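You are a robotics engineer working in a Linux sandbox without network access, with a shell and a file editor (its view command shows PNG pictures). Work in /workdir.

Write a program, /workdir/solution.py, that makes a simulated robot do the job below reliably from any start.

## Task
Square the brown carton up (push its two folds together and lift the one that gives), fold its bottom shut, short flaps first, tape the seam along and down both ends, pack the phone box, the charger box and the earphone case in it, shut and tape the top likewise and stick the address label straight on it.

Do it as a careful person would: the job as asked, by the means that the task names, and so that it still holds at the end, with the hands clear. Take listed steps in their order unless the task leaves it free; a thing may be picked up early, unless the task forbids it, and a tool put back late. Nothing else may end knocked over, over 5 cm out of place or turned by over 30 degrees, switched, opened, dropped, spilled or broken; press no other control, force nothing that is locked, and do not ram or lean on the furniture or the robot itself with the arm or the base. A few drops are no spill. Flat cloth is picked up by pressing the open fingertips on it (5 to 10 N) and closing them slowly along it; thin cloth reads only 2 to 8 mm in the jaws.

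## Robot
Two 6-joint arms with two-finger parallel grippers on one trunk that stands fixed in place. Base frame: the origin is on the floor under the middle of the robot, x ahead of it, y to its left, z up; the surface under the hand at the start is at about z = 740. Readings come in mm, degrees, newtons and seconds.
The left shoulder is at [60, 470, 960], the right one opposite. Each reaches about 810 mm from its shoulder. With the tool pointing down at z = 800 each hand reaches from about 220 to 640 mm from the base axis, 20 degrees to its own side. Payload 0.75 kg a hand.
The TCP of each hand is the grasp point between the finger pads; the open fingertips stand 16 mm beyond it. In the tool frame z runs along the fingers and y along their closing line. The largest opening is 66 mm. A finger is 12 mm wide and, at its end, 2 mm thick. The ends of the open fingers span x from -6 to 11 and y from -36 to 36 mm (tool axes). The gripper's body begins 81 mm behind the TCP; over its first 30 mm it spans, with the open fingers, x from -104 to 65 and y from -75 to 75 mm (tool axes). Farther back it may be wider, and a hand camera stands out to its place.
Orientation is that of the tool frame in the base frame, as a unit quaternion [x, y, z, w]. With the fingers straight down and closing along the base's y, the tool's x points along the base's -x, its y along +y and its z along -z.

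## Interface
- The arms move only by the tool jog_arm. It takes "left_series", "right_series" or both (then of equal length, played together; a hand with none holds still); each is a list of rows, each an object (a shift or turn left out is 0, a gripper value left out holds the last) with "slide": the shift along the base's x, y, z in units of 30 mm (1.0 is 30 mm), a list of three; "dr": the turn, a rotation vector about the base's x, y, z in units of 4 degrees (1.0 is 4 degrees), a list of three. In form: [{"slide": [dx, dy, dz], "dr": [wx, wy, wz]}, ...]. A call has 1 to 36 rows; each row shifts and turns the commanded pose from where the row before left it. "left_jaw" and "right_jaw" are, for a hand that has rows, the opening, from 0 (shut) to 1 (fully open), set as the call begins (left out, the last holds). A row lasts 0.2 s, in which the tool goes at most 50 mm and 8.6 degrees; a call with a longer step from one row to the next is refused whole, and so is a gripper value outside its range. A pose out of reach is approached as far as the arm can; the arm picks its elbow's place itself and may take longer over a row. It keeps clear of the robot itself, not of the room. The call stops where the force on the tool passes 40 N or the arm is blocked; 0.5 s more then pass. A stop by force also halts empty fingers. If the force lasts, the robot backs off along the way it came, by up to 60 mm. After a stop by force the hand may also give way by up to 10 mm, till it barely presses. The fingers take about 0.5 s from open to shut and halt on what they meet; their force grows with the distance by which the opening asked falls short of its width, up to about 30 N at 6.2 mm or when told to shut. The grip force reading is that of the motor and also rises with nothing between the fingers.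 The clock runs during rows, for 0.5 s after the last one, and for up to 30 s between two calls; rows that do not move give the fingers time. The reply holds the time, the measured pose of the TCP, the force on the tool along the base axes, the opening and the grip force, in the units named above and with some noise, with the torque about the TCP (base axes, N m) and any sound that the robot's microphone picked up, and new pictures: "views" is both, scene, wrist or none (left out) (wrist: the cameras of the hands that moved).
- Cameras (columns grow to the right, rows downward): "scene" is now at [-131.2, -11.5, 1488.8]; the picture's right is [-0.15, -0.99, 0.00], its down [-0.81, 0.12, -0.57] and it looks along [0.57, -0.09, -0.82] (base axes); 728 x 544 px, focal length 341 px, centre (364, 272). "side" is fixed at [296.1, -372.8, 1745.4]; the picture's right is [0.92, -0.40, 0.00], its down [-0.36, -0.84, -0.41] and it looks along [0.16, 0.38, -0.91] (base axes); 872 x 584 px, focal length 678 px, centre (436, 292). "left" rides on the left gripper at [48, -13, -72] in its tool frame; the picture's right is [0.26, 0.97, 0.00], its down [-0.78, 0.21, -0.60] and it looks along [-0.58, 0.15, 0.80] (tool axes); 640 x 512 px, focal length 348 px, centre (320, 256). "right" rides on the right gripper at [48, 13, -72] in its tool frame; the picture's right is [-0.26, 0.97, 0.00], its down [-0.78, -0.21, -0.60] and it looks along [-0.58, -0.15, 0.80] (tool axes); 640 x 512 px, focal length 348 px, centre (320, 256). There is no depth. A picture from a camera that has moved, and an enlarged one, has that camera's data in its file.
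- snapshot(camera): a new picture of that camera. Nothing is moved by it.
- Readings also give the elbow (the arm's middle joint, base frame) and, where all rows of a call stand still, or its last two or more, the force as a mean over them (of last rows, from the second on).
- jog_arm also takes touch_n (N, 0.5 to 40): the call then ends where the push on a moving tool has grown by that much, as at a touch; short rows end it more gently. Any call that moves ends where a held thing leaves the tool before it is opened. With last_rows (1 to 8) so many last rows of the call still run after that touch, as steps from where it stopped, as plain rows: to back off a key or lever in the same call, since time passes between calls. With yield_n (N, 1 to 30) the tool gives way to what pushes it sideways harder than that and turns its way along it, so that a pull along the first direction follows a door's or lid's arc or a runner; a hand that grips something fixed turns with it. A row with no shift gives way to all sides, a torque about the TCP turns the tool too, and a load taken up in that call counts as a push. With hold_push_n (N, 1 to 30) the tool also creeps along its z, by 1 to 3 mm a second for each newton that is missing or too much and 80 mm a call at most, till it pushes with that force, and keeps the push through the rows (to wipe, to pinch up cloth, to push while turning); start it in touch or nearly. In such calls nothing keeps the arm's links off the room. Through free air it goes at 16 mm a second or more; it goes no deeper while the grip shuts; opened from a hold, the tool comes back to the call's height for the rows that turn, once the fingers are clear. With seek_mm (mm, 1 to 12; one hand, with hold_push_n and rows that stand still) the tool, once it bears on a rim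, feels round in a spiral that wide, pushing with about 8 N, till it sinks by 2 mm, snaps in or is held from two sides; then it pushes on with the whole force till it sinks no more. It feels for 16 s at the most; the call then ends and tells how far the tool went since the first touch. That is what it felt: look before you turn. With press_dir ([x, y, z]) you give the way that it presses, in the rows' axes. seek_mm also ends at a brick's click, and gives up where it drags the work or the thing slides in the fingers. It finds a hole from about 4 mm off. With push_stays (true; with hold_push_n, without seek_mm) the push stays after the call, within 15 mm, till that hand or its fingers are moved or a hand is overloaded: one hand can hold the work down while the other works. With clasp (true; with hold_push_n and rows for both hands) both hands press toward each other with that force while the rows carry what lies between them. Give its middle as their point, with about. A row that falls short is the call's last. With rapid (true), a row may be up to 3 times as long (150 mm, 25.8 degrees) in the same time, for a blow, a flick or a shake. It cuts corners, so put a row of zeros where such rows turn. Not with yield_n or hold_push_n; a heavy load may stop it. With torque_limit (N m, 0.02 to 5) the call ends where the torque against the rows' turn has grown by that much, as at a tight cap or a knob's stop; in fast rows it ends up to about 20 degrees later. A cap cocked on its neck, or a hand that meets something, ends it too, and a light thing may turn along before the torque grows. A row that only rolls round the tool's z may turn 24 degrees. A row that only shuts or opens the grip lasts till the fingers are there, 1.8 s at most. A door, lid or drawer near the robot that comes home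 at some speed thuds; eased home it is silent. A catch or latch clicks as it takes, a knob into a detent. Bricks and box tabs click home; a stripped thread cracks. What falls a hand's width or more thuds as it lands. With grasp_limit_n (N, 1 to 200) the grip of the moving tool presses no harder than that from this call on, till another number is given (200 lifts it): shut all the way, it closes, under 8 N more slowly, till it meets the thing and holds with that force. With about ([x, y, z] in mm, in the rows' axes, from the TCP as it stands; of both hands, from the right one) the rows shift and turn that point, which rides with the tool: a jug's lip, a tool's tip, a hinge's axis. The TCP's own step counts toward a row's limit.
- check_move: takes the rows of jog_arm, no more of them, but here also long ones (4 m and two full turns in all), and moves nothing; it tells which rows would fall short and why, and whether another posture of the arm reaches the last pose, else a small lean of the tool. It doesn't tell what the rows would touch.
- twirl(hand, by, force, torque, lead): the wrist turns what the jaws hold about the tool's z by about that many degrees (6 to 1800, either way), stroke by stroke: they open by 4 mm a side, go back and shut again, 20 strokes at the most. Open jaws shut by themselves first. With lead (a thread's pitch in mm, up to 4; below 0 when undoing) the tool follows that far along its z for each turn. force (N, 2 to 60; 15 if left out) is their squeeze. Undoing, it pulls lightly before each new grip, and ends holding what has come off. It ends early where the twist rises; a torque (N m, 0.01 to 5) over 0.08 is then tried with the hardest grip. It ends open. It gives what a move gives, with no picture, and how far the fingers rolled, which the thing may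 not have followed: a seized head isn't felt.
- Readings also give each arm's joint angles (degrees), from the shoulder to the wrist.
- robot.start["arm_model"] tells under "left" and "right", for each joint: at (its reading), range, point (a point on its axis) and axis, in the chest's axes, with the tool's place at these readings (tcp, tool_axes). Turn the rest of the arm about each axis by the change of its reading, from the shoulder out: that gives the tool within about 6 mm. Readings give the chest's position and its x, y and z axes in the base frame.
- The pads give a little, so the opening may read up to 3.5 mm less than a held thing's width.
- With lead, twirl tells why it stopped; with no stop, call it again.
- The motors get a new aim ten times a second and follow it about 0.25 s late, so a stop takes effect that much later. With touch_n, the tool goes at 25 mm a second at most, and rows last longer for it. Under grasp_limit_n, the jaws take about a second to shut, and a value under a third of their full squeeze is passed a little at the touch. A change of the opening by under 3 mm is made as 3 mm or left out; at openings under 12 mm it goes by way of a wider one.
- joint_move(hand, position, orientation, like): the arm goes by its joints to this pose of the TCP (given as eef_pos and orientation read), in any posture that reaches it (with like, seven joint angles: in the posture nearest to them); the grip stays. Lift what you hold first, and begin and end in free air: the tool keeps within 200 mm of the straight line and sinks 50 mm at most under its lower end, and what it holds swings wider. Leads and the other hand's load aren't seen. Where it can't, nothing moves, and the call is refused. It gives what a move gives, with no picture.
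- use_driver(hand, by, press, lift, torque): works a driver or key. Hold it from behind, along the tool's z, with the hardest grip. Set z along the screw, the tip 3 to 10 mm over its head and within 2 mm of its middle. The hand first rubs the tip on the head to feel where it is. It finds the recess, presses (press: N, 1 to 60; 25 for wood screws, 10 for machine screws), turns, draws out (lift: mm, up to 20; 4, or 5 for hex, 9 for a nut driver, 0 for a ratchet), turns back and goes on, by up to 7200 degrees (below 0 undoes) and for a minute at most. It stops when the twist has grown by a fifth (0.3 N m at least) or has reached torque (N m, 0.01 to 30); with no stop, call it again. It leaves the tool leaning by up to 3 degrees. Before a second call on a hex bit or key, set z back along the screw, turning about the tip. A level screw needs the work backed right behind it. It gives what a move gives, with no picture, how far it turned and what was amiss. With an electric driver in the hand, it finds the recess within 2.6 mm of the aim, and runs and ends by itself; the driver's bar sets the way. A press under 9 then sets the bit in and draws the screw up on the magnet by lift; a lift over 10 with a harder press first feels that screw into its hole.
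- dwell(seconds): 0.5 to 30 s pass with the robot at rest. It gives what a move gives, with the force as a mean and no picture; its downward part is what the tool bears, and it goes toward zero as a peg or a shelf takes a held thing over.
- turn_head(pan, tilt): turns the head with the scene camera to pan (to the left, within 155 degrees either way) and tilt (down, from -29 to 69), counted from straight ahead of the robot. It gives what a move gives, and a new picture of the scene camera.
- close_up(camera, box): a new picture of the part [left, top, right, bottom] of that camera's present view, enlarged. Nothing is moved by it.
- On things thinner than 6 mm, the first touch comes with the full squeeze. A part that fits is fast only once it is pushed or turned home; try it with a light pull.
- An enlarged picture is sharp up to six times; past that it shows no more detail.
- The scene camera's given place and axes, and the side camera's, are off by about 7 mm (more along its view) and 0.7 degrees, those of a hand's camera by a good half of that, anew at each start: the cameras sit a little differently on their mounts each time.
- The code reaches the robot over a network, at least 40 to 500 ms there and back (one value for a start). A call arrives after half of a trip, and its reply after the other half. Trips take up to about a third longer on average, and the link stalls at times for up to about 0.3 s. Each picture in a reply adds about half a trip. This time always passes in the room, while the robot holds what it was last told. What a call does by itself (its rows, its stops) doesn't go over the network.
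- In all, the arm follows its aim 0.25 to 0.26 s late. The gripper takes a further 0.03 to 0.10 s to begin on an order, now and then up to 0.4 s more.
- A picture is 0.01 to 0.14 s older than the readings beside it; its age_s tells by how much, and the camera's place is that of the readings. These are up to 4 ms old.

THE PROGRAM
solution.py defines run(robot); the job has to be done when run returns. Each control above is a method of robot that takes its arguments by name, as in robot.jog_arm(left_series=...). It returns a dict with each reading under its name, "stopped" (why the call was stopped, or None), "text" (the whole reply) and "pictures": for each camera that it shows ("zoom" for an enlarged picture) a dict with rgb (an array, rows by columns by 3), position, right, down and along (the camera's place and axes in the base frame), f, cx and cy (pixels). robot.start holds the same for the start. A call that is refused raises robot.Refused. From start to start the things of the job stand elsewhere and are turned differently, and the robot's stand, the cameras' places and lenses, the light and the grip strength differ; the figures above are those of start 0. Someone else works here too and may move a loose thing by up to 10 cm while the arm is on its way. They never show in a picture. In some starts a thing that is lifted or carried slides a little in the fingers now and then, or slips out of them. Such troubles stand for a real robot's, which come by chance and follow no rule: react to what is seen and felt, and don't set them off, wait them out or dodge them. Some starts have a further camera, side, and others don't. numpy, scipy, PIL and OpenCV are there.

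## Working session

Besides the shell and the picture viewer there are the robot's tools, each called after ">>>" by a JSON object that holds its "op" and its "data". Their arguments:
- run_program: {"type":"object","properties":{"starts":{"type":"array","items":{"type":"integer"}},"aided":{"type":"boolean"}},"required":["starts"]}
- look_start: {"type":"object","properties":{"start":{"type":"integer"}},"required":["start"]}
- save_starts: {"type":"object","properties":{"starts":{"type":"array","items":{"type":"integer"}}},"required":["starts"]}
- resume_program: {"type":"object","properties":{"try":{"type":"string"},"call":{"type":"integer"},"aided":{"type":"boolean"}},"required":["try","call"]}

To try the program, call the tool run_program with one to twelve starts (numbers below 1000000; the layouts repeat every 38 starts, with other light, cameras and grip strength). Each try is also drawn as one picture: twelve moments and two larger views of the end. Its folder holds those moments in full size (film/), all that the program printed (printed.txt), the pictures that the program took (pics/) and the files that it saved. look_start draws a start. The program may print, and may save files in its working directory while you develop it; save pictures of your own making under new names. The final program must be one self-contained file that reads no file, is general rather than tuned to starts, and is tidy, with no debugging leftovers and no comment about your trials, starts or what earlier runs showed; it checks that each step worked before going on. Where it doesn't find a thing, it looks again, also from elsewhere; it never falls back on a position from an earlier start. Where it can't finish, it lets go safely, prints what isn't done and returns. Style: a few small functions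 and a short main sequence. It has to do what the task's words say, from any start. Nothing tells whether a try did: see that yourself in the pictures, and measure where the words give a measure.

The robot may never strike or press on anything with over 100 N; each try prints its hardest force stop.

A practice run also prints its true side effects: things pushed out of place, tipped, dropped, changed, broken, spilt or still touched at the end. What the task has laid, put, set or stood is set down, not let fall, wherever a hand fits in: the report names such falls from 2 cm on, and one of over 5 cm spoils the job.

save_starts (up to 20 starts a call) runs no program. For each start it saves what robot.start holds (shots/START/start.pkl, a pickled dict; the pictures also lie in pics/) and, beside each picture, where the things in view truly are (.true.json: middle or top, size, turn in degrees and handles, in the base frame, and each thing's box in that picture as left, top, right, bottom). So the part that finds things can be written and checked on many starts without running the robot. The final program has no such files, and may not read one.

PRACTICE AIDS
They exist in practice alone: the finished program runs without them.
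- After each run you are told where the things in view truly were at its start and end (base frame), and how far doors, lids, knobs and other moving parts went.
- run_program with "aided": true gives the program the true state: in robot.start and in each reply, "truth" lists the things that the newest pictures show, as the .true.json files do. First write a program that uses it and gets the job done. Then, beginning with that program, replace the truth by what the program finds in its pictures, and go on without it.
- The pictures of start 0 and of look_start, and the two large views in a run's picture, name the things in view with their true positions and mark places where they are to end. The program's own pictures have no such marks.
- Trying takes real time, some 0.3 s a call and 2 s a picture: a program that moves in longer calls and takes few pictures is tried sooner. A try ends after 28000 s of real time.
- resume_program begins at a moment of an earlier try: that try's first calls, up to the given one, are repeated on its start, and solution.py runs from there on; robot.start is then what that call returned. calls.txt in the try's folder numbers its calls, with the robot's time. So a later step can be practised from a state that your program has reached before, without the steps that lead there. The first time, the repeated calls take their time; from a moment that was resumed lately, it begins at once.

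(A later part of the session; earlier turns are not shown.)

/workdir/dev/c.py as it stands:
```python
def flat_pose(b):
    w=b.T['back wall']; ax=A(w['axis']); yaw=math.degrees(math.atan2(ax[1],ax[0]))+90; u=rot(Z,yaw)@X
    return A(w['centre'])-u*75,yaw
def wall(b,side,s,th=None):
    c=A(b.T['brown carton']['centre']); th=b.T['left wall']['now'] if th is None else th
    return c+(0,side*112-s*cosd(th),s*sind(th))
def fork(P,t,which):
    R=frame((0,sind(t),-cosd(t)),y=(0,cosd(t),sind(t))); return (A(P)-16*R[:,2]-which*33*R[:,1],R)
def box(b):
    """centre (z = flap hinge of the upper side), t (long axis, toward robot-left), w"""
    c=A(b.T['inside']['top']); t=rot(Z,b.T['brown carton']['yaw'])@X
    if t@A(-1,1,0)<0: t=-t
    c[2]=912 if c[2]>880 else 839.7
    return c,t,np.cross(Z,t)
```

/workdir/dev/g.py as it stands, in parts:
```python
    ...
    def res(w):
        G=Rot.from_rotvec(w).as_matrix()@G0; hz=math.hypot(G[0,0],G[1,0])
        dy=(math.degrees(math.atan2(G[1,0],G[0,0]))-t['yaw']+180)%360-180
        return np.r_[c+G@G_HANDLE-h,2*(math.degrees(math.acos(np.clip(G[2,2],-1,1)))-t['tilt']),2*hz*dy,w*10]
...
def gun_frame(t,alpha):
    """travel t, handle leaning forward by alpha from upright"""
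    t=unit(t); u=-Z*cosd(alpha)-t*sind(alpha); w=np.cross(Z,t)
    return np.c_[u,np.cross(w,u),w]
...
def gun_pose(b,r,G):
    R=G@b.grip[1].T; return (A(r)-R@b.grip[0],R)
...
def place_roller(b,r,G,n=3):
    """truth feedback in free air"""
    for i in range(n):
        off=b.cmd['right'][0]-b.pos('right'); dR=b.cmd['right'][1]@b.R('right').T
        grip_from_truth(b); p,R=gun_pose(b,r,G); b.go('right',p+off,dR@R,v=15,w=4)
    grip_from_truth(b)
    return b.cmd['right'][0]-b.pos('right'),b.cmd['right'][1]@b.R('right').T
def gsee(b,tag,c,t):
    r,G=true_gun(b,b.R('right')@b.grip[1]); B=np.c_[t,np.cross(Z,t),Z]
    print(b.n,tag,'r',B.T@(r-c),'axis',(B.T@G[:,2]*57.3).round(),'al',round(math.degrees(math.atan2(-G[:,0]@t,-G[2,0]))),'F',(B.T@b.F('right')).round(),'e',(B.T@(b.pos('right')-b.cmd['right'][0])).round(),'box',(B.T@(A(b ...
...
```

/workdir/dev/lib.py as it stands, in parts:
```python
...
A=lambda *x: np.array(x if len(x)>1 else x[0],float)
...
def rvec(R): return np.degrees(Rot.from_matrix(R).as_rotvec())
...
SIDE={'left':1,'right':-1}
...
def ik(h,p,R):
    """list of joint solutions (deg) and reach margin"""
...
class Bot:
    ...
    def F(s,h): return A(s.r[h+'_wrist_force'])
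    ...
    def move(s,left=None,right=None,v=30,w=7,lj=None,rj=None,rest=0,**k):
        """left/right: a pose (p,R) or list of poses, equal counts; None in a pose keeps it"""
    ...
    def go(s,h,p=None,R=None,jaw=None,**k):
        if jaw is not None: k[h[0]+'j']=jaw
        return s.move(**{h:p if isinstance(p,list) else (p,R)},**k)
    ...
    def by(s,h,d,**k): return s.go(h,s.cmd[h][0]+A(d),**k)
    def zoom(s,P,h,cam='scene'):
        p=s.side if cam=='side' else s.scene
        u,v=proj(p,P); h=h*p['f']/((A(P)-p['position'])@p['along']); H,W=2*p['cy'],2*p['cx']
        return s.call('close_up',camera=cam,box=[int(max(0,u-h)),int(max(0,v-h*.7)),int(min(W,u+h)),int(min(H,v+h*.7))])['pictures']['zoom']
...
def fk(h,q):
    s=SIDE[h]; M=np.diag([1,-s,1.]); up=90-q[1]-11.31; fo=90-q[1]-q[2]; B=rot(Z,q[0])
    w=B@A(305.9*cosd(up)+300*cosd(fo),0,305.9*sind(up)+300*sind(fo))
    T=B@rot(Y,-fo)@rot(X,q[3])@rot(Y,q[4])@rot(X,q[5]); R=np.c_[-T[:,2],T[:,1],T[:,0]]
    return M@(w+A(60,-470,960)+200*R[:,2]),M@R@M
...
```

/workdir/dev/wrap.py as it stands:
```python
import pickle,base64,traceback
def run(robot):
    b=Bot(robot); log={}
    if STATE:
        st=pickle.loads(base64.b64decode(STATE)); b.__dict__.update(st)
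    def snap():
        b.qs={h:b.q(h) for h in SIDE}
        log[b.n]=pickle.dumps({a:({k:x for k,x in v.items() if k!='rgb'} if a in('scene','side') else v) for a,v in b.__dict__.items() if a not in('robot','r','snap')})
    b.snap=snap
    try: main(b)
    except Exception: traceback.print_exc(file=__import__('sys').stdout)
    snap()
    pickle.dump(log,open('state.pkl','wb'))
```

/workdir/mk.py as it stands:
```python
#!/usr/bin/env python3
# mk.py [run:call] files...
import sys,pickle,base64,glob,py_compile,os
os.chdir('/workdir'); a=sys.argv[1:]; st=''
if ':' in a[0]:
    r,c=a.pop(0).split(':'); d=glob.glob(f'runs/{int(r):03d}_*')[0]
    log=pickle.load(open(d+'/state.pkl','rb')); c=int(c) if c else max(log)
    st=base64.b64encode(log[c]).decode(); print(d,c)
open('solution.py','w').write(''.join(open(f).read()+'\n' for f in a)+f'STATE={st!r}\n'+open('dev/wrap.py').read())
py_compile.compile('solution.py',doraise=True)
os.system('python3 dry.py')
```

View /workdir/tmp/a.png

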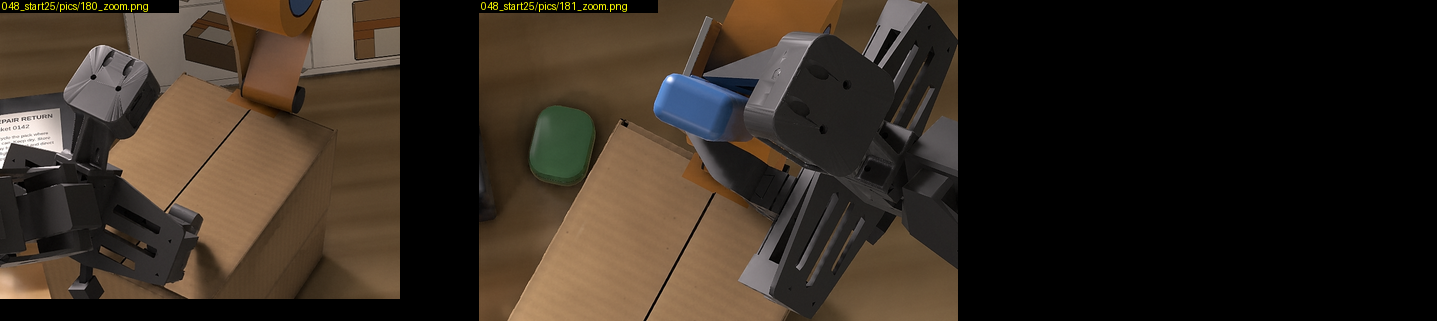

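```bash
cd /workdir
python3 - <<'E'
s=open('dev/wrap.py').read()
s=s.replace("    def snap():\n","    rec=[]\n    def snap():\n        rec.append((b.n,dict(b.cmd),{k:v for k,v in b.r.items() if k not in('pictures','text')}))\n")
s+="    pickle.dump(rec,open('rec.pkl','wb'))\n"
open('dev/wrap.py','w').write(s)
E
cat > dev/e21.py <<'E'
def main(b):
    rng=np.random.default_rng(0)
    base=A(15,0,85,0,60,0)
    for i in range(60):
        tgt={}
        for h in SIDE:
            q0=min(ik(h,*b.cmd[h])[0],key=lambda c:np.abs(c-b.q(h)).sum())
            while True:
                q=(base+rng.uniform(-1,1,6)*(15,25,25,60,45,60)) if i%4==0 else q0+rng.uniform(-1,1,6)*(4 if i%4==1 else 1.5)
                p,R=fk(h,q)
                if p[2]>960 and SIDE[h]*p[1]>190 and abs(p[1])<480 and 300<p[0]<560 and ik(h,p,R)[1]>20 and q[4]>12: break
            tgt[h]=[fk(h,q0+(q-q0)*(k+1)/6) for k in range(6)] if i%4==0 else [fk(h,q)]
        b.move(**tgt)
E
./mk.py dev/lib.py dev/e21.py; python3 - <<'E'
import pickle
d=pickle.load(open('/workdir/shots/25/start.pkl','rb')); print(d['arm_model']); print(d['text'])
E
```

```text
dry done
{'left': {'at': [51.91, 16.27, 0.0, 78.17, -0.02, 86.51, 51.64], 'range': [[-175.0, 175.0], [-104.0, 70.0], [0.0, 0.0], [2.0, 178.0], [-175.0, 175.0], [-105.0, 126.0], [-175.0, 175.0]], 'point': [[60.0, 470.0, -48.0], [60.0, 470.0, 0.0], [60.0, 470.0, 0.0], [147.1, 358.9, 271.3], [270.1, 201.9, 255.8], [331.7, 123.5, 248.0], [330.6, 124.9, 143.3]], 'axis': [[0.0, 0.0, -1.0], [0.787, 0.6169, 0.0], [0.0, 0.0, 0.0], [0.787, 0.6169, 0.0], [-0.6151, 0.7846, 0.0775], [0.787, 0.6169, 0.0004], [0.01, -0.0134, 0.9999]], 'slides': [False, False, False, False, False, False, False], 'tcp': [329.7, 126.1, 48.3], 'tool_axes': [[-1.0, 0.0038, 0.0093], [0.0039, 0.9999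, 0.0134], [-0.0092, 0.0134, -0.9999]]}, 'right': {'at': [26.24, 18.44, 0.0, 81.46, -0.09, 80.99, 25.98], 'range': [[-175.0, 175.0], [-104.0, 70.0], [0.0, 0.0], [2.0, 178.0], [-175.0, 175.0], [-105.0, 126.0], [-175.0, 175.0]], 'point': [[60.0, -470.0, -48.1], [60.0, -470.0, 0.0], [60.0, -470.0, 0.0], [195.8, -403.1, 265.8], [372.5, -316.0, 231.4], [460.8, -272.4, 214.2], [459.5, -273.3, 109.5]], 'axis': [[0.0, 0.0, 1.0], [-0.4422, 0.8969, 0.0], [0.0, 0.0, 0.0], [-0.4422, 0.8969, 0.0], [0.8836, 0.4356, -0.1719], [-0.4424, 0.8968, -0.0016], [-0.0133, -0.0083, -0.9999]], 'slides': [False, False, False, False, False, False, False], 'tcp': [458.3, -274.1, 14.5], 'tool_axes': [[-0.9999, -0.004, 0.0125], [-0.0041, 1.0, -0.0082], [-0.0125, -0.0083, -0.9999]]}}
time: 0.0
left_eef_pos: [329.7, 126.0, 1008.3]
left_orientation: [0.002, 1.0, 0.007, -0.004]
left_wrist_force: [-0.5, 0.7, 0.0]
left_wrist_torque: [0.0, -0.02, 0.02]
left_width: 66.1
left_grip_force: 0.0
left_joint angles: [51.9, 16.3, 0.0, 78.2, 0.0, 86.5, 51.6]
left_elbow: [146.9, 359.1, 1231.0]
right_eef_pos: [458.2, -274.1, 974.6]
right_orientation: [-0.002, 1.0, -0.004, -0.006]
right_wrist_force: [-0.2, 0.1, 0.1]
right_wrist_torque: [-0.01, 0.02, 0.03]
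right_width: 66.1
right_grip_force: 0.0
right_joint angles: [26.2, 18.4, 0.0, 81.5, -0.1, 81.0, 26.0]
right_elbow: [195.9, -403.0, 1226.0]
chest position: [-0.2, -0.1, 960.0]
chest axes: [[1.0, 0.0, 0.0], [0.0, 1.0, 0.0], [0.0, 0.0, 1.0]]
head pan, tilt: [-21.7, 65.6]
```

>>> {"op": "run_program", "data": {"starts": [25,3]}}

```text
start 25: the program ran to its end; ended at 111 s after 60 calls; force stops 0; side effects: none; picture: runs/049_start25/film.png
truly, at the start (base frame, mm): brown carton middle [430.0, -145.0, 742.0], turned -90.0 degrees; phone box middle [320.0, 80.0, 757.0], turned -88.0 degrees; brown carton inside top [388.0, -145.0, 818.0], turned -90.0 degrees; charger box middle [396.0, 152.0, 757.0], turned 4.0 degrees; earphone case middle [604.0, -40.0, 752.0], turned -114.0 degrees; address label middle [585.0, 80.0, 815.0], turned -90.0 degrees; brown carton back wall middle [430.0, -295.0, 751.0], turned to 178.0 degrees (shut 90.0, open 0.0); brown carton back top flap middle [516.0, -295.0, 751.0], turned to 0.0 degrees (shut 90.0, open 0.0); brown carton back bottom flap middle [344.0, -295.0, 751.0], turned to 0.0 degrees (shut 90.0, open 0.0); brown carton front top flap middle [516.0, -145.0, 742.0], turned to 0.0 degrees (shut 90.0, open 0.0); brown carton left wall middle [430.0, -110.0, 748.0], turned to 2.0 degrees (shut 90.0, open 0.0); brown carton left top flap middle [512.0, -110.0, 748.0], turned to 0.0 degrees (shut 90.0, open 0.0); brown carton front bottom flap middle [344.0, -145.0, 742.0], turned to 0.0 degrees (shut 90.0, open 0.0); brown carton left bottom flap middle [348.0, -110.0, 748.0], turned to 0.0 degrees (shut 90.0, open 0.0); blue tape gun middle [464.0, -543.0, 769.0], turned 5.0 degrees; yellow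 test lead middle [325.0, 336.0, 743.0]
truly, at the end (base frame, mm): brown carton middle [430.0, -145.0, 742.0], turned -90.0 degrees; phone box middle [320.0, 80.0, 757.0], turned -88.0 degrees; brown carton inside top [388.0, -145.0, 818.0], turned -90.0 degrees; charger box middle [396.0, 152.0, 757.0], turned 4.0 degrees; earphone case middle [604.0, -40.0, 752.0], turned -114.0 degrees; address label middle [585.0, 80.0, 815.0], turned -90.0 degrees; brown carton back wall middle [430.0, -295.0, 751.0], turned to 178.0 degrees (shut 90.0, open 0.0); brown carton back top flap middle [516.0, -295.0, 751.0], turned to 0.0 degrees (shut 90.0, open 0.0); brown carton back bottom flap middle [344.0, -295.0, 751.0], turned to 0.0 degrees (shut 90.0, open 0.0); brown carton front top flap middle [516.0, -145.0, 742.0], turned to 0.0 degrees (shut 90.0, open 0.0); brown carton left wall middle [430.0, -110.0, 748.0], turned to 2.0 degrees (shut 90.0, open 0.0); brown carton left top flap middle [512.0, -110.0, 748.0], turned to 0.0 degrees (shut 90.0, open 0.0); brown carton front bottom flap middle [344.0, -145.0, 742.0], turned to 0.0 degrees (shut 90.0, open 0.0); brown carton left bottom flap middle [348.0, -110.0, 748.0], turned to 0.0 degrees (shut 90.0, open 0.0); white test lead middle [430.0, 339.0, 742.0]; label feeder middle [611.0, 80.0, 777.0], turned -90.0 degrees
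truly, parts that move: brown carton back wall turns from 90 (shut) to 0 (open) degrees: 178 at the start, 178 to 178 on the way, 178 at the end; brown carton back top flap turns from 90 (shut) to 0 (open) degrees: 0 at the start, 0 to 0 on the way, 0 at the end; brown carton back bottom flap turns from 90 (shut) to 0 (open) degrees: 0 at the start, 0 to 0 on the way, 0 at the end; brown carton front top flap turns from 90 (shut) to 0 (open) degrees: 0 at the start, 0 to 0 on the way, 0 at the end; brown carton left wall turns from 90 (shut) to 0 (open) degrees: 2 at the start, 2 to 2 on the way, 2 at the end; brown carton left top flap turns from 90 (shut) to 0 (open) degrees: 0 at the start, 0 to 0 on the way, 0 at the end; brown carton front bottom flap turns from 90 (shut) to 0 (open) degrees: 0 at the start, 0 to 0 on the way, 0 at the end; brown carton left bottom flap turns from 90 (shut) to 0 (open) degrees: 0 at the start, 0 to 0 on the way, 0 at the end

start 3: the program ran to its end; ended at 94 s after 60 calls; force stops 0; side effects: none; picture: runs/049_start3/film.png
truly, at the start (base frame, mm): brown carton middle [414.0, -165.0, 742.0], turned -112.0 degrees; phone box middle [313.0, 61.0, 757.0], turned -97.0 degrees; brown carton inside top [375.0, -149.0, 818.0], turned -112.0 degrees; charger box middle [404.0, 64.0, 757.0], turned 92.0 degrees; earphone case middle [502.0, 84.0, 752.0], turned 42.0 degrees; address label middle [591.0, 87.0, 815.0], turned -91.0 degrees; brown carton left wall middle [427.0, -133.0, 748.0], turned to 2.0 degrees (shut 90.0, open 0.0); brown carton left bottom flap middle [351.0, -101.0, 748.0], turned to 0.0 degrees (shut 90.0, open 0.0); brown carton front bottom flap middle [334.0, -132.0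, 742.0], turned to 0.0 degrees (shut 90.0, open 0.0); brown carton back wall middle [356.0, -304.0, 751.0], turned to 178.0 degrees (shut 90.0, open 0.0); brown carton back bottom flap middle [277.0, -271.0, 751.0], turned to 0.0 degrees (shut 90.0, open 0.0); brown carton left top flap middle [503.0, -164.0, 748.0], turned to 0.0 degrees (shut 90.0, open 0.0); brown carton front top flap middle [493.0, -198.0, 742.0], turned to 0.0 degrees (shut 90.0, open 0.0); brown carton back top flap middle [436.0, -337.0, 751.0], turned to 0.0 degrees (shut 90.0, open 0.0); yellow test lead middle [325.0, 336.0, 743.0]; white test lead middle [430.0, 339.0, 742.0]
truly, at the end (base frame, mm): brown carton middle [414.0, -165.0, 742.0], turned -112.0 degrees; phone box middle [313.0, 61.0, 757.0], turned -97.0 degrees; brown carton inside top [375.0, -149.0, 818.0], turned -112.0 degrees; charger box middle [404.0, 64.0, 757.0], turned 92.0 degrees; earphone case middle [502.0, 84.0, 752.0], turned 42.0 degrees; address label middle [591.0, 87.0, 815.0], turned -91.0 degrees; brown carton back top flap middle [436.0, -337.0, 751.0], turned to 0.0 degrees (shut 90.0, open 0.0); brown carton front top flap middle [493.0, -198.0, 742.0], turned to 0.0 degrees (shut 90.0, open 0.0); brown carton back wall middle [356.0, -304.0, 751.0], turned to 178.0 degrees (shut 90.0, open 0.0); brown carton left top flap middle [503.0, -164.0, 748.0], turned to 0.0 degrees (shut 90.0, open 0.0); brown carton left wall middle [427.0, -133.0, 748.0], turned to 2.0 degrees (shut 90.0, open 0.0); carton leaflet middle [716.0, -243.0, 873.0], turned -86.0 degrees; brown carton back bottom flap middle [277.0, -271.0, 751.0], turned to 0.0 degrees (shut 90.0, open 0.0); brown carton front bottom flap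 middle [334.0, -132.0, 742.0], turned to 0.0 degrees (shut 90.0, open 0.0); brown carton left bottom flap middle [351.0, -101.0, 748.0], turned to 0.0 degrees (shut 90.0, open 0.0); white test lead middle [430.0, 339.0, 742.0]
truly, parts that move: brown carton left wall turns from 90 (shut) to 0 (open) degrees: 2 at the start, 2 to 2 on the way, 2 at the end; brown carton left bottom flap turns from 90 (shut) to 0 (open) degrees: 0 at the start, 0 to 0 on the way, 0 at the end; brown carton front bottom flap turns from 90 (shut) to 0 (open) degrees: 0 at the start, 0 to 0 on the way, 0 at the end; brown carton back wall turns from 90 (shut) to 0 (open) degrees: 178 at the start, 178 to 178 on the way, 178 at the end; brown carton back bottom flap turns from 90 (shut) to 0 (open) degrees: 0 at the start, 0 to 0 on the way, 0 at the end; brown carton left top flap turns from 90 (shut) to 0 (open) degrees: 0 at the start, 0 to 0 on the way, 0 at the end; brown carton front top flap turns from 90 (shut) to 0 (open) degrees: 0 at the start, 0 to 0 on the way, 0 at the end; brown carton back top flap turns from 90 (shut) to 0 (open) degrees: 0 at the start, 0 to 0 on the way, 0 at the end
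```

```bash
cd /workdir; cat >> dev/lib.py <<'E'
def jac(h,q):
    """6x6: TCP shift (mm) and turn (rad) per rad of each joint"""
    p,R=fk(h,q); J=np.zeros((6,6))
    for i in range(6):
        d=np.zeros(6); d[i]=.01; p2,R2=fk(h,q+d); J[:,i]=np.r_[p2-p,np.radians(rvec(R2@R.T))]/math.radians(.01)
    return J
E
cat > tmp/fit.py <<'E'
exec(open('/workdir/dev/lib.py').read())
import pickle,sys
from PIL import Image, ImageDraw
np.set_printoptions(precision=2,suppress=True)
im=Image.new('RGB',(1200,600),'white'); D=ImageDraw.Draw(im); row=0
for run in sys.argv[1:]:
  rec=pickle.load(open(f'/workdir/runs/{run}/rec.pkl','rb'))
  for h in SIDE:
    E=[];TAU=[];DQ=[];Qs=[];FE=[];prev=None
    for n,cmd,r in rec:
        q=np.delete(A(r[h+'_joint angles']),2); P=(A(r[h+'_eef_pos']),Rot.from_quat(r[h+'_orientation']).as_matrix())
        qm=min(ik(h,*P)[0],key=lambda c:np.abs(c-q).sum()); qc=min(ik(h,*cmd[h])[0],key=lambda c:np.abs(c-q).sum())
        J=jac(h,q); tau=J.T@np.r_[A(r[h+'_wrist_force'])/1000,A(r[h+'_wrist_torque'])]
        if prev is not None: E.append(qm-qc); TAU.append(tau); DQ.append(qm-prev); Qs.append(q); FE.append(qm-q)
        prev=qm
    E,TAU,DQ,Qs,FE=map(np.array,(E,TAU,DQ,Qs,FE))
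    print(run,h,'ik-q',FE.mean(0),FE.std(0))
    for i in range(6):
        m=np.abs(DQ[:,i])>0.3; s=np.sign(DQ[m,i])
        k=np.polyfit(E[:,i],TAU[:,i],1); res=TAU[:,i]-np.polyval(k,E[:,i])
        print(f' q{i+1} K={k[0]:.3f}Nm/deg off={k[1]:.2f} res={res.std():.3f}  err+ {E[m,i][s>0].mean():.2f}±{E[m,i][s>0].std():.2f} err- {E[m,i][s<0].mean():.2f}±{E[m,i][s<0].std():.2f}  tau+ {TAU[m,i][s>0].mean():.2f}±{TAU[m,i][s>0].std():.2f} tau- {TAU[m,i][s<0].mean():.2f}±{TAU[m,i][s<0].std():.2f}')
E
python3 tmp/fit.py 049_start25 049_start3
```

```text
049_start25 left ik-q [-0.   -0.11  0.09  0.   -0.02  0.06] [0.05 0.05 0.07 0.11 0.08 0.1 ]
 q1 K=-0.018Nm/deg off=-0.03 res=0.367  err+ -0.69±0.31 err- -0.45±0.29  tau+ -0.01±0.34 tau- -0.09±0.46
 q2 K=0.811Nm/deg off=-0.48 res=0.921  err+ 0.32±0.57 err- 1.82±0.55  tau+ -0.28±0.94 tau- 1.25±0.91
 q3 K=0.354Nm/deg off=0.71 res=1.781  err+ -1.36±0.79 err- -1.27±1.10  tau+ -1.54±0.75 tau- 1.83±0.91
 q4 K=0.027Nm/deg off=-0.09 res=0.221  err+ 1.27±1.03 err- 1.84±1.18  tau+ -0.12±0.20 tau- 0.00±0.19
 q5 K=-0.048Nm/deg off=0.14 res=1.078  err+ 1.26±0.72 err- 1.16±0.66  tau+ 0.03±0.99 tau- 0.10±1.16
 q6 K=-0.000Nm/deg off=-0.00 res=0.050  err+ -1.49±1.09 err- -0.73±1.55  tau+ -0.01±0.06 tau- 0.01±0.04
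049_start25 right ik-q [ 0.   -0.12  0.1  -0.03 -0.02  0.08] [0.05 0.05 0.08 0.15 0.07 0.15]
 q1 K=0.287Nm/deg off=0.08 res=0.579  err+ -0.16±0.45 err- -0.04±0.42  tau+ -0.13±0.65 tau- 0.32±0.37
 q2 K=0.764Nm/deg off=-0.27 res=0.872  err+ 0.02±0.55 err- 1.03±0.56  tau+ -0.47±0.91 tau- 0.60±0.86
 q3 K=0.607Nm/deg off=-0.10 res=1.621  err+ -0.82±0.65 err- -0.50±0.67  tau+ -1.80±0.69 tau- 1.52±0.93
 q4 K=0.024Nm/deg off=-0.04 res=0.241  err+ -0.35±1.20 err- 0.44±1.20  tau+ -0.04±0.26 tau- 0.02±0.25
 q5 K=0.014Nm/deg off=-0.50 res=1.054  err+ 0.27±0.40 err- 0.13±0.48  tau+ -0.49±1.09 tau- -0.25±1.06
 q6 K=-0.004Nm/deg off=-0.01 res=0.037  err+ 0.15±1.27 err- -0.07±1.15  tau+ -0.02±0.04 tau- -0.00±0.04
049_start3 left ik-q [-0.01 -0.12  0.12  0.04 -0.03  0.02] [0.04 0.05 0.08 0.12 0.08 0.1 ]
 q1 K=0.033Nm/deg off=-0.01 res=0.413  err+ -0.56±0.42 err- -0.33±0.32  tau+ -0.07±0.30 tau- 0.04±0.47
 q2 K=0.799Nm/deg off=-0.29 res=1.149  err+ 0.36±0.57 err- 1.73±0.51  tau+ -0.46±1.25 tau- 1.46±1.02
 q3 K=0.649Nm/deg off=1.36 res=2.167  err+ -1.53±0.63 err- -1.30±0.93  tau+ -1.84±0.78 tau- 2.58±0.80
 q4 K=0.025Nm/deg off=-0.10 res=0.232  err+ 0.93±0.54 err- 1.68±1.25  tau+ -0.11±0.30 tau- -0.06±0.19
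 q5 K=0.282Nm/deg off=-0.17 res=1.300  err+ 1.35±0.64 err- 1.50±0.71  tau+ 0.30±1.11 tau- 0.24±1.42
 q6 K=0.000Nm/deg off=-0.00 res=0.037  err+ -1.22±1.09 err- -0.66±1.68  tau+ -0.00±0.04 tau- 0.01±0.02
049_start3 right ik-q [-0.   -0.12  0.09 -0.01 -0.01  0.05] [0.05 0.05 0.06 0.14 0.07 0.15]
 q1 K=0.405Nm/deg off=0.16 res=0.657  err+ -0.31±0.37 err- -0.06±0.27  tau+ -0.02±0.50 tau- 0.37±0.49
 q2 K=0.765Nm/deg off=-0.36 res=0.905  err+ 0.11±0.45 err- 1.23±0.51  tau+ -0.27±0.91 tau- 0.79±0.92
 q3 K=0.626Nm/deg off=0.05 res=1.785  err+ -0.99±0.65 err- -0.59±0.75  tau+ -1.85±0.84 tau- 1.93±0.78
 q4 K=0.030Nm/deg off=-0.03 res=0.231  err+ 0.36±0.66 err- 1.04±0.78  tau+ -0.04±0.29 tau- 0.03±0.20
 q5 K=0.141Nm/deg off=-0.57 res=1.187  err+ 0.46±0.43 err- 0.42±0.49  tau+ -0.52±1.27 tau- -0.24±1.22
 q6 K=0.001Nm/deg off=-0.00 res=0.040  err+ -0.54±0.75 err- -0.68±0.99  tau+ -0.02±0.03 tau- 0.01±0.04
```

```bash
cd /workdir; cat > tmp/fit.py <<'E'
exec(open('/workdir/dev/lib.py').read())
import pickle,sys
from scipy.optimize import least_squares
np.set_printoptions(precision=2,suppress=True)
near=lambda h,P,q:min(ik(h,*P)[0],key=lambda c:np.abs(c-q).sum())
for run in sys.argv[1:]:
  rec=pickle.load(open(f'/workdir/runs/{run}/rec.pkl','rb'))
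  for h in SIDE:
    Q=[];C=[];W=[];Js=[];G=[]
    for n,cmd,r in rec:
        q=np.delete(A(r[h+'_joint angles']),2); P=(A(r[h+'_eef_pos']),Rot.from_quat(r[h+'_orientation']).as_matrix())
        Q.append(near(h,P,q)); C.append(cmd[h]); J=jac(h,q); Js.append(J); W.append(np.r_[r[h+'_wrist_force'],r[h+'_wrist_torque']]); G.append(J[2]/1000)
    Q=np.array(Q);G=np.array(G)[1:]; W=np.array(W)[1:]; DQ=np.diff(Q,axis=0); S=np.sign(DQ); m=np.abs(DQ)>0.3
    def err(x): return np.array([q-near(h,(c[0]+x[:3],c[1]@Rot.from_rotvec(np.radians(x[3:6])).as_matrix()),q) for q,c in zip(Q,C)])[1:]
    def res(x): return ((err(x)+S*x[6:12]-G*x[12:18])*m*(3,3,3,1,2,1)).ravel()
    x=least_squares(res,np.zeros(18)).x; E=err(x); R=(E+S*x[6:12]-G*x[12:18])
    print(run,h,'off',x[:6],'fric',x[6:12],'sag deg/m',x[12:18],'res',np.array([R[m[:,i],i].std() for i in range(6)]))
    T=np.array([J[:3].T@w[:3]/1000 for J,w in zip(Js[1:],W)])
    print('   tau fric',[f'{(T[m[:,i],i]*S[m[:,i],i]).mean():.2f}±{(T[m[:,i],i]*S[m[:,i],i]).std():.2f}' for i in range(3)])
E
python3 tmp/fit.py 049_start25 049_start3
cat > dev/e20.py <<'E'
def main(b):
    c,t,w=box(b); c[2]=916
    for i in range(9): b.by('right',t*12,v=6); gsee(b,i,c,t)
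    b.by('right',Z*25,v=6); gsee(b,i,c,t)
    b.by('right',-t*110,v=10); gsee(b,i,c,t); b.zoom(c-t*130-Z*40,130,'side'); b.zoom(c-t*130-Z*40,130)
E
./mk.py 48:120 dev/lib.py dev/c.py dev/s.py dev/g.py dev/e20.py
```

```text
049_start25 left off [ 1.01 -0.56  8.76  0.94 -0.5   0.14] fric [0.11 0.49 0.33 0.17 0.2  0.21] sag deg/m [-8.9  -1.48 -1.82 -1.28  0.35  0.  ] res [0.23 0.29 0.39 0.38 0.32 0.41]
   tau fric ['0.04±0.41', '-0.70±1.06', '-1.71±0.92']
049_start25 right off [ 1.49  1.03  8.4  -0.4  -1.09 -0.13] fric [0.08 0.6  0.35 0.1  0.2  0.15] sag deg/m [-0.   -1.09 -2.05 -2.28 -0.5   0.  ] res [0.23 0.28 0.31 0.44 0.23 0.37]
   tau fric ['-0.22±0.53', '-0.58±0.92', '-1.70±0.84']
049_start3 left off [ 1.52 -0.47  7.55  0.8  -0.28  0.14] fric [0.1  0.5  0.43 0.2  0.19 0.09] sag deg/m [ 0.   -1.1  -1.49 -0.27 -0.12  0.  ] res [0.29 0.29 0.43 0.47 0.33 0.5 ]
   tau fric ['-0.08±0.39', '-0.89±1.28', '-2.20±0.93']
049_start3 right off [-1.29  0.44  6.88 -0.65 -0.55 -0.11] fric [0.15 0.65 0.33 0.18 0.21 0.06] sag deg/m [ 0.   -2.23 -0.23 -3.03 -0.4   0.  ] res [0.23 0.26 0.33 0.28 0.21 0.4 ]
   tau fric ['-0.17±0.51', '-0.62±1.00', '-1.86±0.84']

dry done
runs/048_start25 120
```

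>>> {"op": "resume_program", "data": {"try": "048_start25", "call": 120, "aided": true}}

```text
start 25: the program ran to its end; ended at 330 s after 13 calls; force stops 0; side effects: post carton back bottom is still touched; post carton front bottom is still touched; post gun is still touched; picture: runs/050_start25/film.png
truly, at the start (base frame, mm): brown carton middle [430.0, -145.0, 742.0], turned -90.0 degrees; phone box middle [320.0, 80.0, 757.0], turned -88.0 degrees; brown carton inside top [388.0, -145.0, 818.0], turned -90.0 degrees; charger box middle [396.0, 152.0, 757.0], turned 4.0 degrees; earphone case middle [604.0, -40.0, 752.0], turned -114.0 degrees; address label middle [585.0, 80.0, 815.0], turned -90.0 degrees; brown carton back wall middle [430.0, -295.0, 751.0], turned to 178.0 degrees (shut 90.0, open 0.0); brown carton back top flap middle [516.0, -295.0, 751.0], turned to 0.0 degrees (shut 90.0, open 0.0); brown carton back bottom flap middle [344.0, -295.0, 751.0], turned to 0.0 degrees (shut 90.0, open 0.0); brown carton front top flap middle [516.0, -145.0, 742.0], turned to 0.0 degrees (shut 90.0, open 0.0); brown carton left wall middle [430.0, -110.0, 748.0], turned to 2.0 degrees (shut 90.0, open 0.0); brown carton left top flap middle [512.0, -110.0, 748.0], turned to 0.0 degrees (shut 90.0, open 0.0); brown carton front bottom flap middle [344.0, -145.0, 742.0], turned to 0.0 degrees (shut 90.0, open 0.0); brown carton left bottom flap middle [348.0, -110.0, 748.0], turned to 0.0 degrees (shut 90.0, open 0.0); blue tape gun middle [464.0, -543.0, 769.0], turned 5.0 degrees; yellow test lead middle [325.0, 336.0, 743.0]
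truly, at the end (base frame, mm): brown carton middle [383.0, -126.0, 864.0], turned -37.0 degrees; phone box middle [306.0, 128.0, 757.0], turned -88.0 degrees; brown carton inside top [430.0, -65.0, 906.0], turned -37.0 degrees; charger box middle [396.0, 152.0, 757.0], turned 4.0 degrees; earphone case middle [604.0, -40.0, 752.0], turned -114.0 degrees; address label middle [585.0, 80.0, 815.0], turned -90.0 degrees; brown carton left bottom flap middle [373.0, -24.0, 908.0], turned to 90.0 degrees (shut 90.0, open 0.0); brown carton front bottom flap middle [407.0, -96.0, 912.0], turned to 90.3 degrees (shut 90.0, open 0.0); brown carton back bottom flap middle [459.0, -39.0, 912.0], turned to 90.2 degrees (shut 90.0, open 0.0); brown carton left wall middle [344.0, 1.0, 864.0], turned to 87.4 degrees (shut 90.0, open 0.0); blue tape gun middle [610.0, -234.0, 1022.0], turned 126.0 degrees; brown carton back wall middle [482.0, -8.0, 864.0], turned to 92.6 degrees (shut 90.0, open 0.0); brown carton right bottom flap middle [492.0, -111.0, 908.0], turned to 90.0 degrees (shut 90.0, open 0.0); brown carton left top flap middle [344.0, 1.0, 782.0], turned to -0.2 degrees (shut 90.0, open 0.0); brown carton front top flap middle [384.0, -126.0, 778.0], turned to 1.1 degrees (shut 90.0, open 0.0); brown carton right wall middle [522.0, -135.0, 864.0], turned to 87.4 degrees (shut 90.0, open 0.0)
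truly, parts that move: brown carton back wall turns from 90 (shut) to 0 (open) degrees: 178 at the start, 92.5 to 178 on the way, 92.6 at the end; brown carton back top flap turns from 90 (shut) to 0 (open) degrees: 0 at the start, 0 to 0 on the way, 0 at the end; brown carton back bottom flap turns from 90 (shut) to 0 (open) degrees: 0 at the start, 0 to 90.2 on the way, 90.2 at the end; brown carton front top flap turns from 90 (shut) to 0 (open) degrees: 0 at the start, 0 to 1.1 on the way, 1.1 at the end; brown carton left wall turns from 90 (shut) to 0 (open) degrees: 2 at the start, 2 to 87.5 on the way, 87.4 at the end; brown carton left top flap turns from 90 (shut) to 0 (open) degrees: 0 at the start, -0.2 to 0 on the way, -0.2 at the end; brown carton front bottom flap turns from 90 (shut) to 0 (open) degrees: 0 at the start, 0 to 90.3 on the way, 90.3 at the end; brown carton left bottom flap turns from 90 (shut) to 0 (open) degrees: 0 at the start, 0 to 90 on the way, 90 at the end
121 0 r [-137.7    3.1  -61.3] axis [-1. 57.  0.] al -10 F [ -8. -12.  -7.] e [ -4.  -7. -24.] box [0. 0.] 90.3 90.1 
122 1 r [-129.3    4.9  -60.8] axis [-1. 57.  0.] al -10 F [ -9. -13.  -4.] e [ -7.  -5. -24.] box [0. 0.] 90.3 90.1 
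123 2 r [-130.     5.3  -60.5] axis [ 0. 57.  0.] al -9 F [-10. -12.  -5.] e [-15.  -3. -21.] box [0. 0.] 90.3 90.1 
124 3 r [-129.6    7.3  -60.5] axis [-1. 57. -1.] al -7 F [-12. -12.  -5.] e [-21.   0. -19.] box [0. 0.] 90.3 90.1 
125 4 r [-131.4    6.3  -62.4] axis [ 1. 57. -1.] al -4 F [-13. -12.  -4.] e [-26.   1. -19.] box [0. 0.] 90.3 90.1 
126 5 r [-130.     7.6  -63.2] axis [-0. 57. -1.] al -2 F [-14. -12.  -5.] e [-31.   2. -18.] box [0. 0.] 90.3 90.1 
127 6 r [-125.2    1.6  -65. ] axis [ 2. 57. -2.] al 0 F [-14. -13.  -4.] e [-31.   1. -18.] box [ 3. -4.] 90.3 90.1 
128 7 r [-126.1    2.2  -65.5] axis [ 1. 57. -2.] al 3 F [-13. -11.  -5.] e [-34.   1. -16.] box [ 4. -5.] 90.3 90.2 
129 8 r [-109.1    1.2  -66.7] axis [ 1. 57. -2.] al 3 F [-12. -11.  -6.] e [-28.  -0. -17.] box [19. -5.] 90.3 90.2 
130 8 r [-108.     6.2  -50.7] axis [ 0. 57. -1.] al 3 F [ -6.  -3. -11.] e [-27.   0. -26.] box [20. -5.] 90.3 90.2 
131 8 r [-157.5    1.4  -27.1] axis [-1. 57. -2.] al -8 F [ 8. 10. -6.] e [ -3.  -1. -10.] box [20. -5.] 90.3 90.2
```

```bash
cd /workdir
cat > dev/e20.py <<'E'
def main(b):
    c,t,w=box(b); c[2]=914; c=c-t*3.5
    b.by('left',(0,0,-10))
    b.go('right',[gun_pose(b,c-t*165-Z*45,gun_frame(t,a)) for a in (-20,-35,-50)],v=15,w=5)
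    off,dR=place_roller(b,c-t*145-Z*55,gun_frame(t,-50),3); gsee(b,'front',c,t); print(b.F('left'))
    for i in range(6): b.by('right',t*10,v=5); gsee(b,i,c,t)
    b.by('right',Z*35,v=6); gsee(b,i,c,t)
    b.zoom(c-t*130-Z*40,130,'side')
E
./mk.py 48:120 dev/lib.py dev/c.py dev/s.py dev/g.py dev/e20.py
```

```text
dry done
runs/048_start25 120
```

>>> {"op": "resume_program", "data": {"try": "048_start25", "call": 120, "aided": true}}

```text
start 25: the program ran to its end; ended at 318 s after 3 calls; force stops 1, the hardest at 40 N; side effects: post carton back bottom is still touched; post carton front bottom is still touched; post gun is still touched; picture: runs/051_start25/film.png
truly, at the start (base frame, mm): brown carton middle [430.0, -145.0, 742.0], turned -90.0 degrees; phone box middle [320.0, 80.0, 757.0], turned -88.0 degrees; brown carton inside top [388.0, -145.0, 818.0], turned -90.0 degrees; charger box middle [396.0, 152.0, 757.0], turned 4.0 degrees; earphone case middle [604.0, -40.0, 752.0], turned -114.0 degrees; address label middle [585.0, 80.0, 815.0], turned -90.0 degrees; brown carton back wall middle [430.0, -295.0, 751.0], turned to 178.0 degrees (shut 90.0, open 0.0); brown carton back top flap middle [516.0, -295.0, 751.0], turned to 0.0 degrees (shut 90.0, open 0.0); brown carton back bottom flap middle [344.0, -295.0, 751.0], turned to 0.0 degrees (shut 90.0, open 0.0); brown carton front top flap middle [516.0, -145.0, 742.0], turned to 0.0 degrees (shut 90.0, open 0.0); brown carton left wall middle [430.0, -110.0, 748.0], turned to 2.0 degrees (shut 90.0, open 0.0); brown carton left top flap middle [512.0, -110.0, 748.0], turned to 0.0 degrees (shut 90.0, open 0.0); brown carton front bottom flap middle [344.0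, -145.0, 742.0], turned to 0.0 degrees (shut 90.0, open 0.0); brown carton left bottom flap middle [348.0, -110.0, 748.0], turned to 0.0 degrees (shut 90.0, open 0.0); blue tape gun middle [464.0, -543.0, 769.0], turned 5.0 degrees; yellow test lead middle [325.0, 336.0, 743.0]
truly, at the end (base frame, mm): brown carton middle [392.0, -140.0, 864.0], turned -41.0 degrees; phone box middle [306.0, 128.0, 757.0], turned -88.0 degrees; brown carton inside top [442.0, -82.0, 906.0], turned -41.0 degrees; charger box middle [396.0, 152.0, 757.0], turned 4.0 degrees; earphone case middle [604.0, -40.0, 752.0], turned -114.0 degrees; address label middle [585.0, 80.0, 815.0], turned -90.0 degrees; brown carton left bottom flap middle [388.0, -37.0, 908.0], turned to 90.0 degrees (shut 90.0, open 0.0); brown carton left wall middle [361.0, -11.0, 864.0], turned to 87.4 degrees (shut 90.0, open 0.0); blue tape gun middle [663.0, -280.0, 867.0], turned 142.0 degrees; brown carton front bottom flap middle [417.0, -111.0, 916.0], turned to 84.6 degrees (shut 90.0, open 0.0); brown carton back bottom flap middle [473.0, -57.0, 915.0], turned to 85.7 degrees (shut 90.0, open 0.0); brown carton back wall middle [498.0, -28.0, 864.0], turned to 92.6 degrees (shut 90.0, open 0.0); brown carton right bottom flap middle [501.0, -131.0, 908.0], turned to 90.0 degrees (shut 90.0, open 0.0); brown carton left top flap middle [360.0, -10.0, 782.0], turned to -0.2 degrees (shut 90.0, open 0.0); carton leaflet middle [824.0, -250.0, 873.0], turned -90.0 degrees; brown carton front top flap middle [392.0, -139.0, 778.0], turned to 1.1 degrees (shut 90.0, open 0.0)
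truly, parts that move: brown carton back wall turns from 90 (shut) to 0 (open) degrees: 178 at the start, 92.6 to 178 on the way, 92.6 at the end; brown carton back top flap turns from 90 (shut) to 0 (open) degrees: 0 at the start, 0 to 0 on the way, 0 at the end; brown carton back bottom flap turns from 90 (shut) to 0 (open) degrees: 0 at the start, 0 to 90.3 on the way, 85.7 at the end; brown carton front top flap turns from 90 (shut) to 0 (open) degrees: 0 at the start, 0 to 1.1 on the way, 1.1 at the end; brown carton left wall turns from 90 (shut) to 0 (open) degrees: 2 at the start, 2 to 87.4 on the way, 87.4 at the end; brown carton left top flap turns from 90 (shut) to 0 (open) degrees: 0 at the start, -0.2 to 0 on the way, -0.2 at the end; brown carton front bottom flap turns from 90 (shut) to 0 (open) degrees: 0 at the start, 0 to 90.3 on the way, 84.6 at the end; brown carton left bottom flap turns from 90 (shut) to 0 (open) degrees: 0 at the start, 0 to 90 on the way, 90 at the end
STOP 123 stopped in row 2 (right hand): the force on the tool passed its limit at 40 N (the reading
[123]  L [383.1 -34.4 935.3] e[ 6.2 -9.  40. ] F[ 0.4 -0.6  3.8] w65.8 R [ 689.  -294.3  912.9] e[0. 0. 0.] F[-17.9   0.4  -2.9] w21.7 
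[123]  ctn [392.0, -140.0, 864.0] -41.0 90 in [442.0, -82.0, 906.0] kbf=86 ktf=2 kw=93 fbf=85 ftf=1 lbf=90 lw=87 rbf=90 rw=87
Traceback (most recent call last):
  File "solution.py", line 267, in run
    try: main(b)
         ~~~~^^^
  File "solution.py", line 250, in main
    off,dR=place_roller(b,c-t*145-Z*55,gun_frame(t,-50),3); gsee(b,'front',c,t); print(b.F('left'))
           ~~~~~~~~~~~~^^^^^^^^^^^^^^^^^^^^^^^^^^^^^^^^^^^
  File "solution.py", line 231, in place_roller
    grip_from_truth(b); p,R=gun_pose(b,r,G); b.go('right',p+off,dR@R,v=15,w=4)
                                             ~~~~^^^^^^^^^^^^^^^^^^^^^^^^^^^^^
  File "solution.py", line 114, in go
    return s.move(**{h:p if isinstance(p,list) else (p,R)},**k)
           ~~~~~~^^^^^^^^^^^^^^^^^^^^^^^^^^^^^^^^^^^^^^^^^^^^^^
  File "solution.py", line 109, in move
    if 'touch_n' not in k and 'torque_limit' not in k: s.show(); s.carton(); raise RuntimeError('stop')
                                                                             ^^^^^^^^^^^^^^^^^^^^^^^^^^
RuntimeError: stop
```

```bash
cd /workdir; ls runs/051_start25/film; cat runs/051_start25/calls.txt | tail -4 | cut -c1-200; python3 - <<'E'
import pickle,numpy as np
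np.set_printoptions(precision=1,suppress=True)
for n,cmd,r in pickle.load(open('runs/051_start25/rec.pkl','rb')):
    print(n,cmd['right'][0],r['right_eef_pos'],r['right_joint angles'],r['right_wrist_force'],r['left_wrist_force'],[ (t['centre'],t['yaw'],t['tilt'],t['handles']) for t in r['truth'] if 'gun' in t['name']])
from PIL import Image
im=Image.open('runs/051_start25/film.png'); print(im.size); w,h=im.size; im.crop((0,h*0.58,w,h)).resize((1200,int(1200*h*.42/w))).save('tmp/a.png')
E
```

```text
00_310s.png
01_310s.png
02_310s.png
03_310s.png
04_310s.png
05_310s.png
06_318s.png
07_318s.png
08_318s.png
09_318s.png
10_318s.png
11_318s.png
120 311.3 s jog_arm
121 312.4 s jog_arm
122 315.7 s jog_arm
123 317.4 s jog_arm
120 [ 598.6 -226.1 1065.8] [604.3, -222.8, 1043.8] [13.7, 21.5, 0.0, 82.3, 58.6, 40.8, -60.5] [8.1, 2.6, -5.3] [-0.9, -0.4, 13.3] [([609.0, -229.0, 987.0], 138.0, 90, [[609.0, -230.0, 1082.0]])]
121 [ 598.6 -226.1 1065.8] [604.3, -222.9, 1044.1] [13.7, 21.5, 0.0, 82.3, 58.6, 40.8, -60.5] [7.8, 1.8, -6.3] [-2.6, 5.7, 20.1] [([609.0, -229.0, 988.0], 138.0, 90, [[609.0, -230.0, 1083.0]])]
122 [ 699.3 -303.3  970.1] [702.0, -303.0, 956.0] [-1.1, 59.5, 0.0, 36.6, 69.5, 72.8, -33.4] [-20.1, 0.7, -4.0] [-2.5, 4.0, 19.4] [([678.0, -287.0, 909.0], 140.0, 89, [[723.0, -326.0, 983.0]])]
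123 [ 689.  -294.3  912.9] [689.0, -294.3, 912.9] [-0.3, 59.9, 0.0, 43.8, 71.1, 71.4, -37.7] [-17.9, 0.4, -2.9] [0.4, -0.6, 3.8] [([662.0, -279.0, 868.0], 142.0, 88, [[713.0, -317.0, 939.0]])]
(1280, 1000)
```

View /workdir/tmp/a.png

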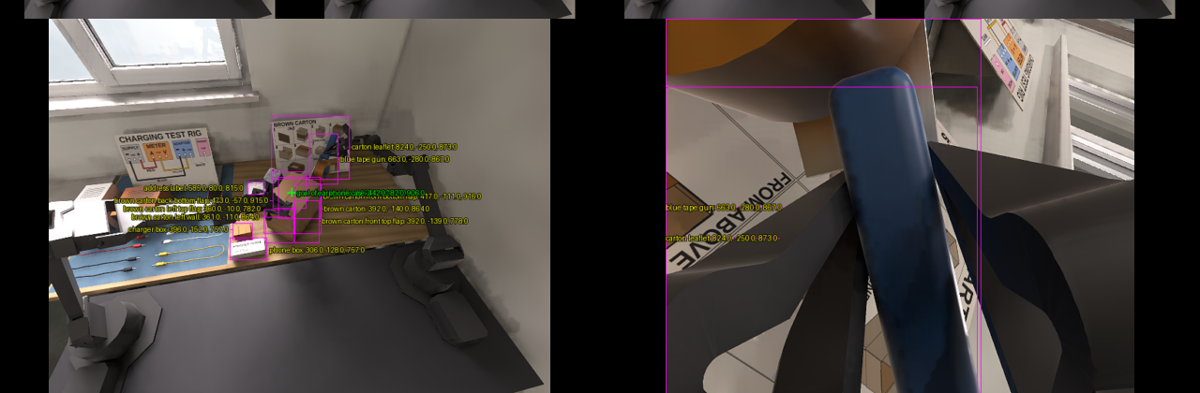

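```bash
cd /workdir
sed -i 's/(-20,-35,-50)/(-20,-35)/; s/gun_frame(t,-50)/gun_frame(t,-35)/; s/c-t\*165-Z\*45/c-t*150-Z*35/' dev/e20.py
./mk.py 48:120 dev/lib.py dev/c.py dev/s.py dev/g.py dev/e20.py
```

```text
dry done
runs/048_start25 120
```

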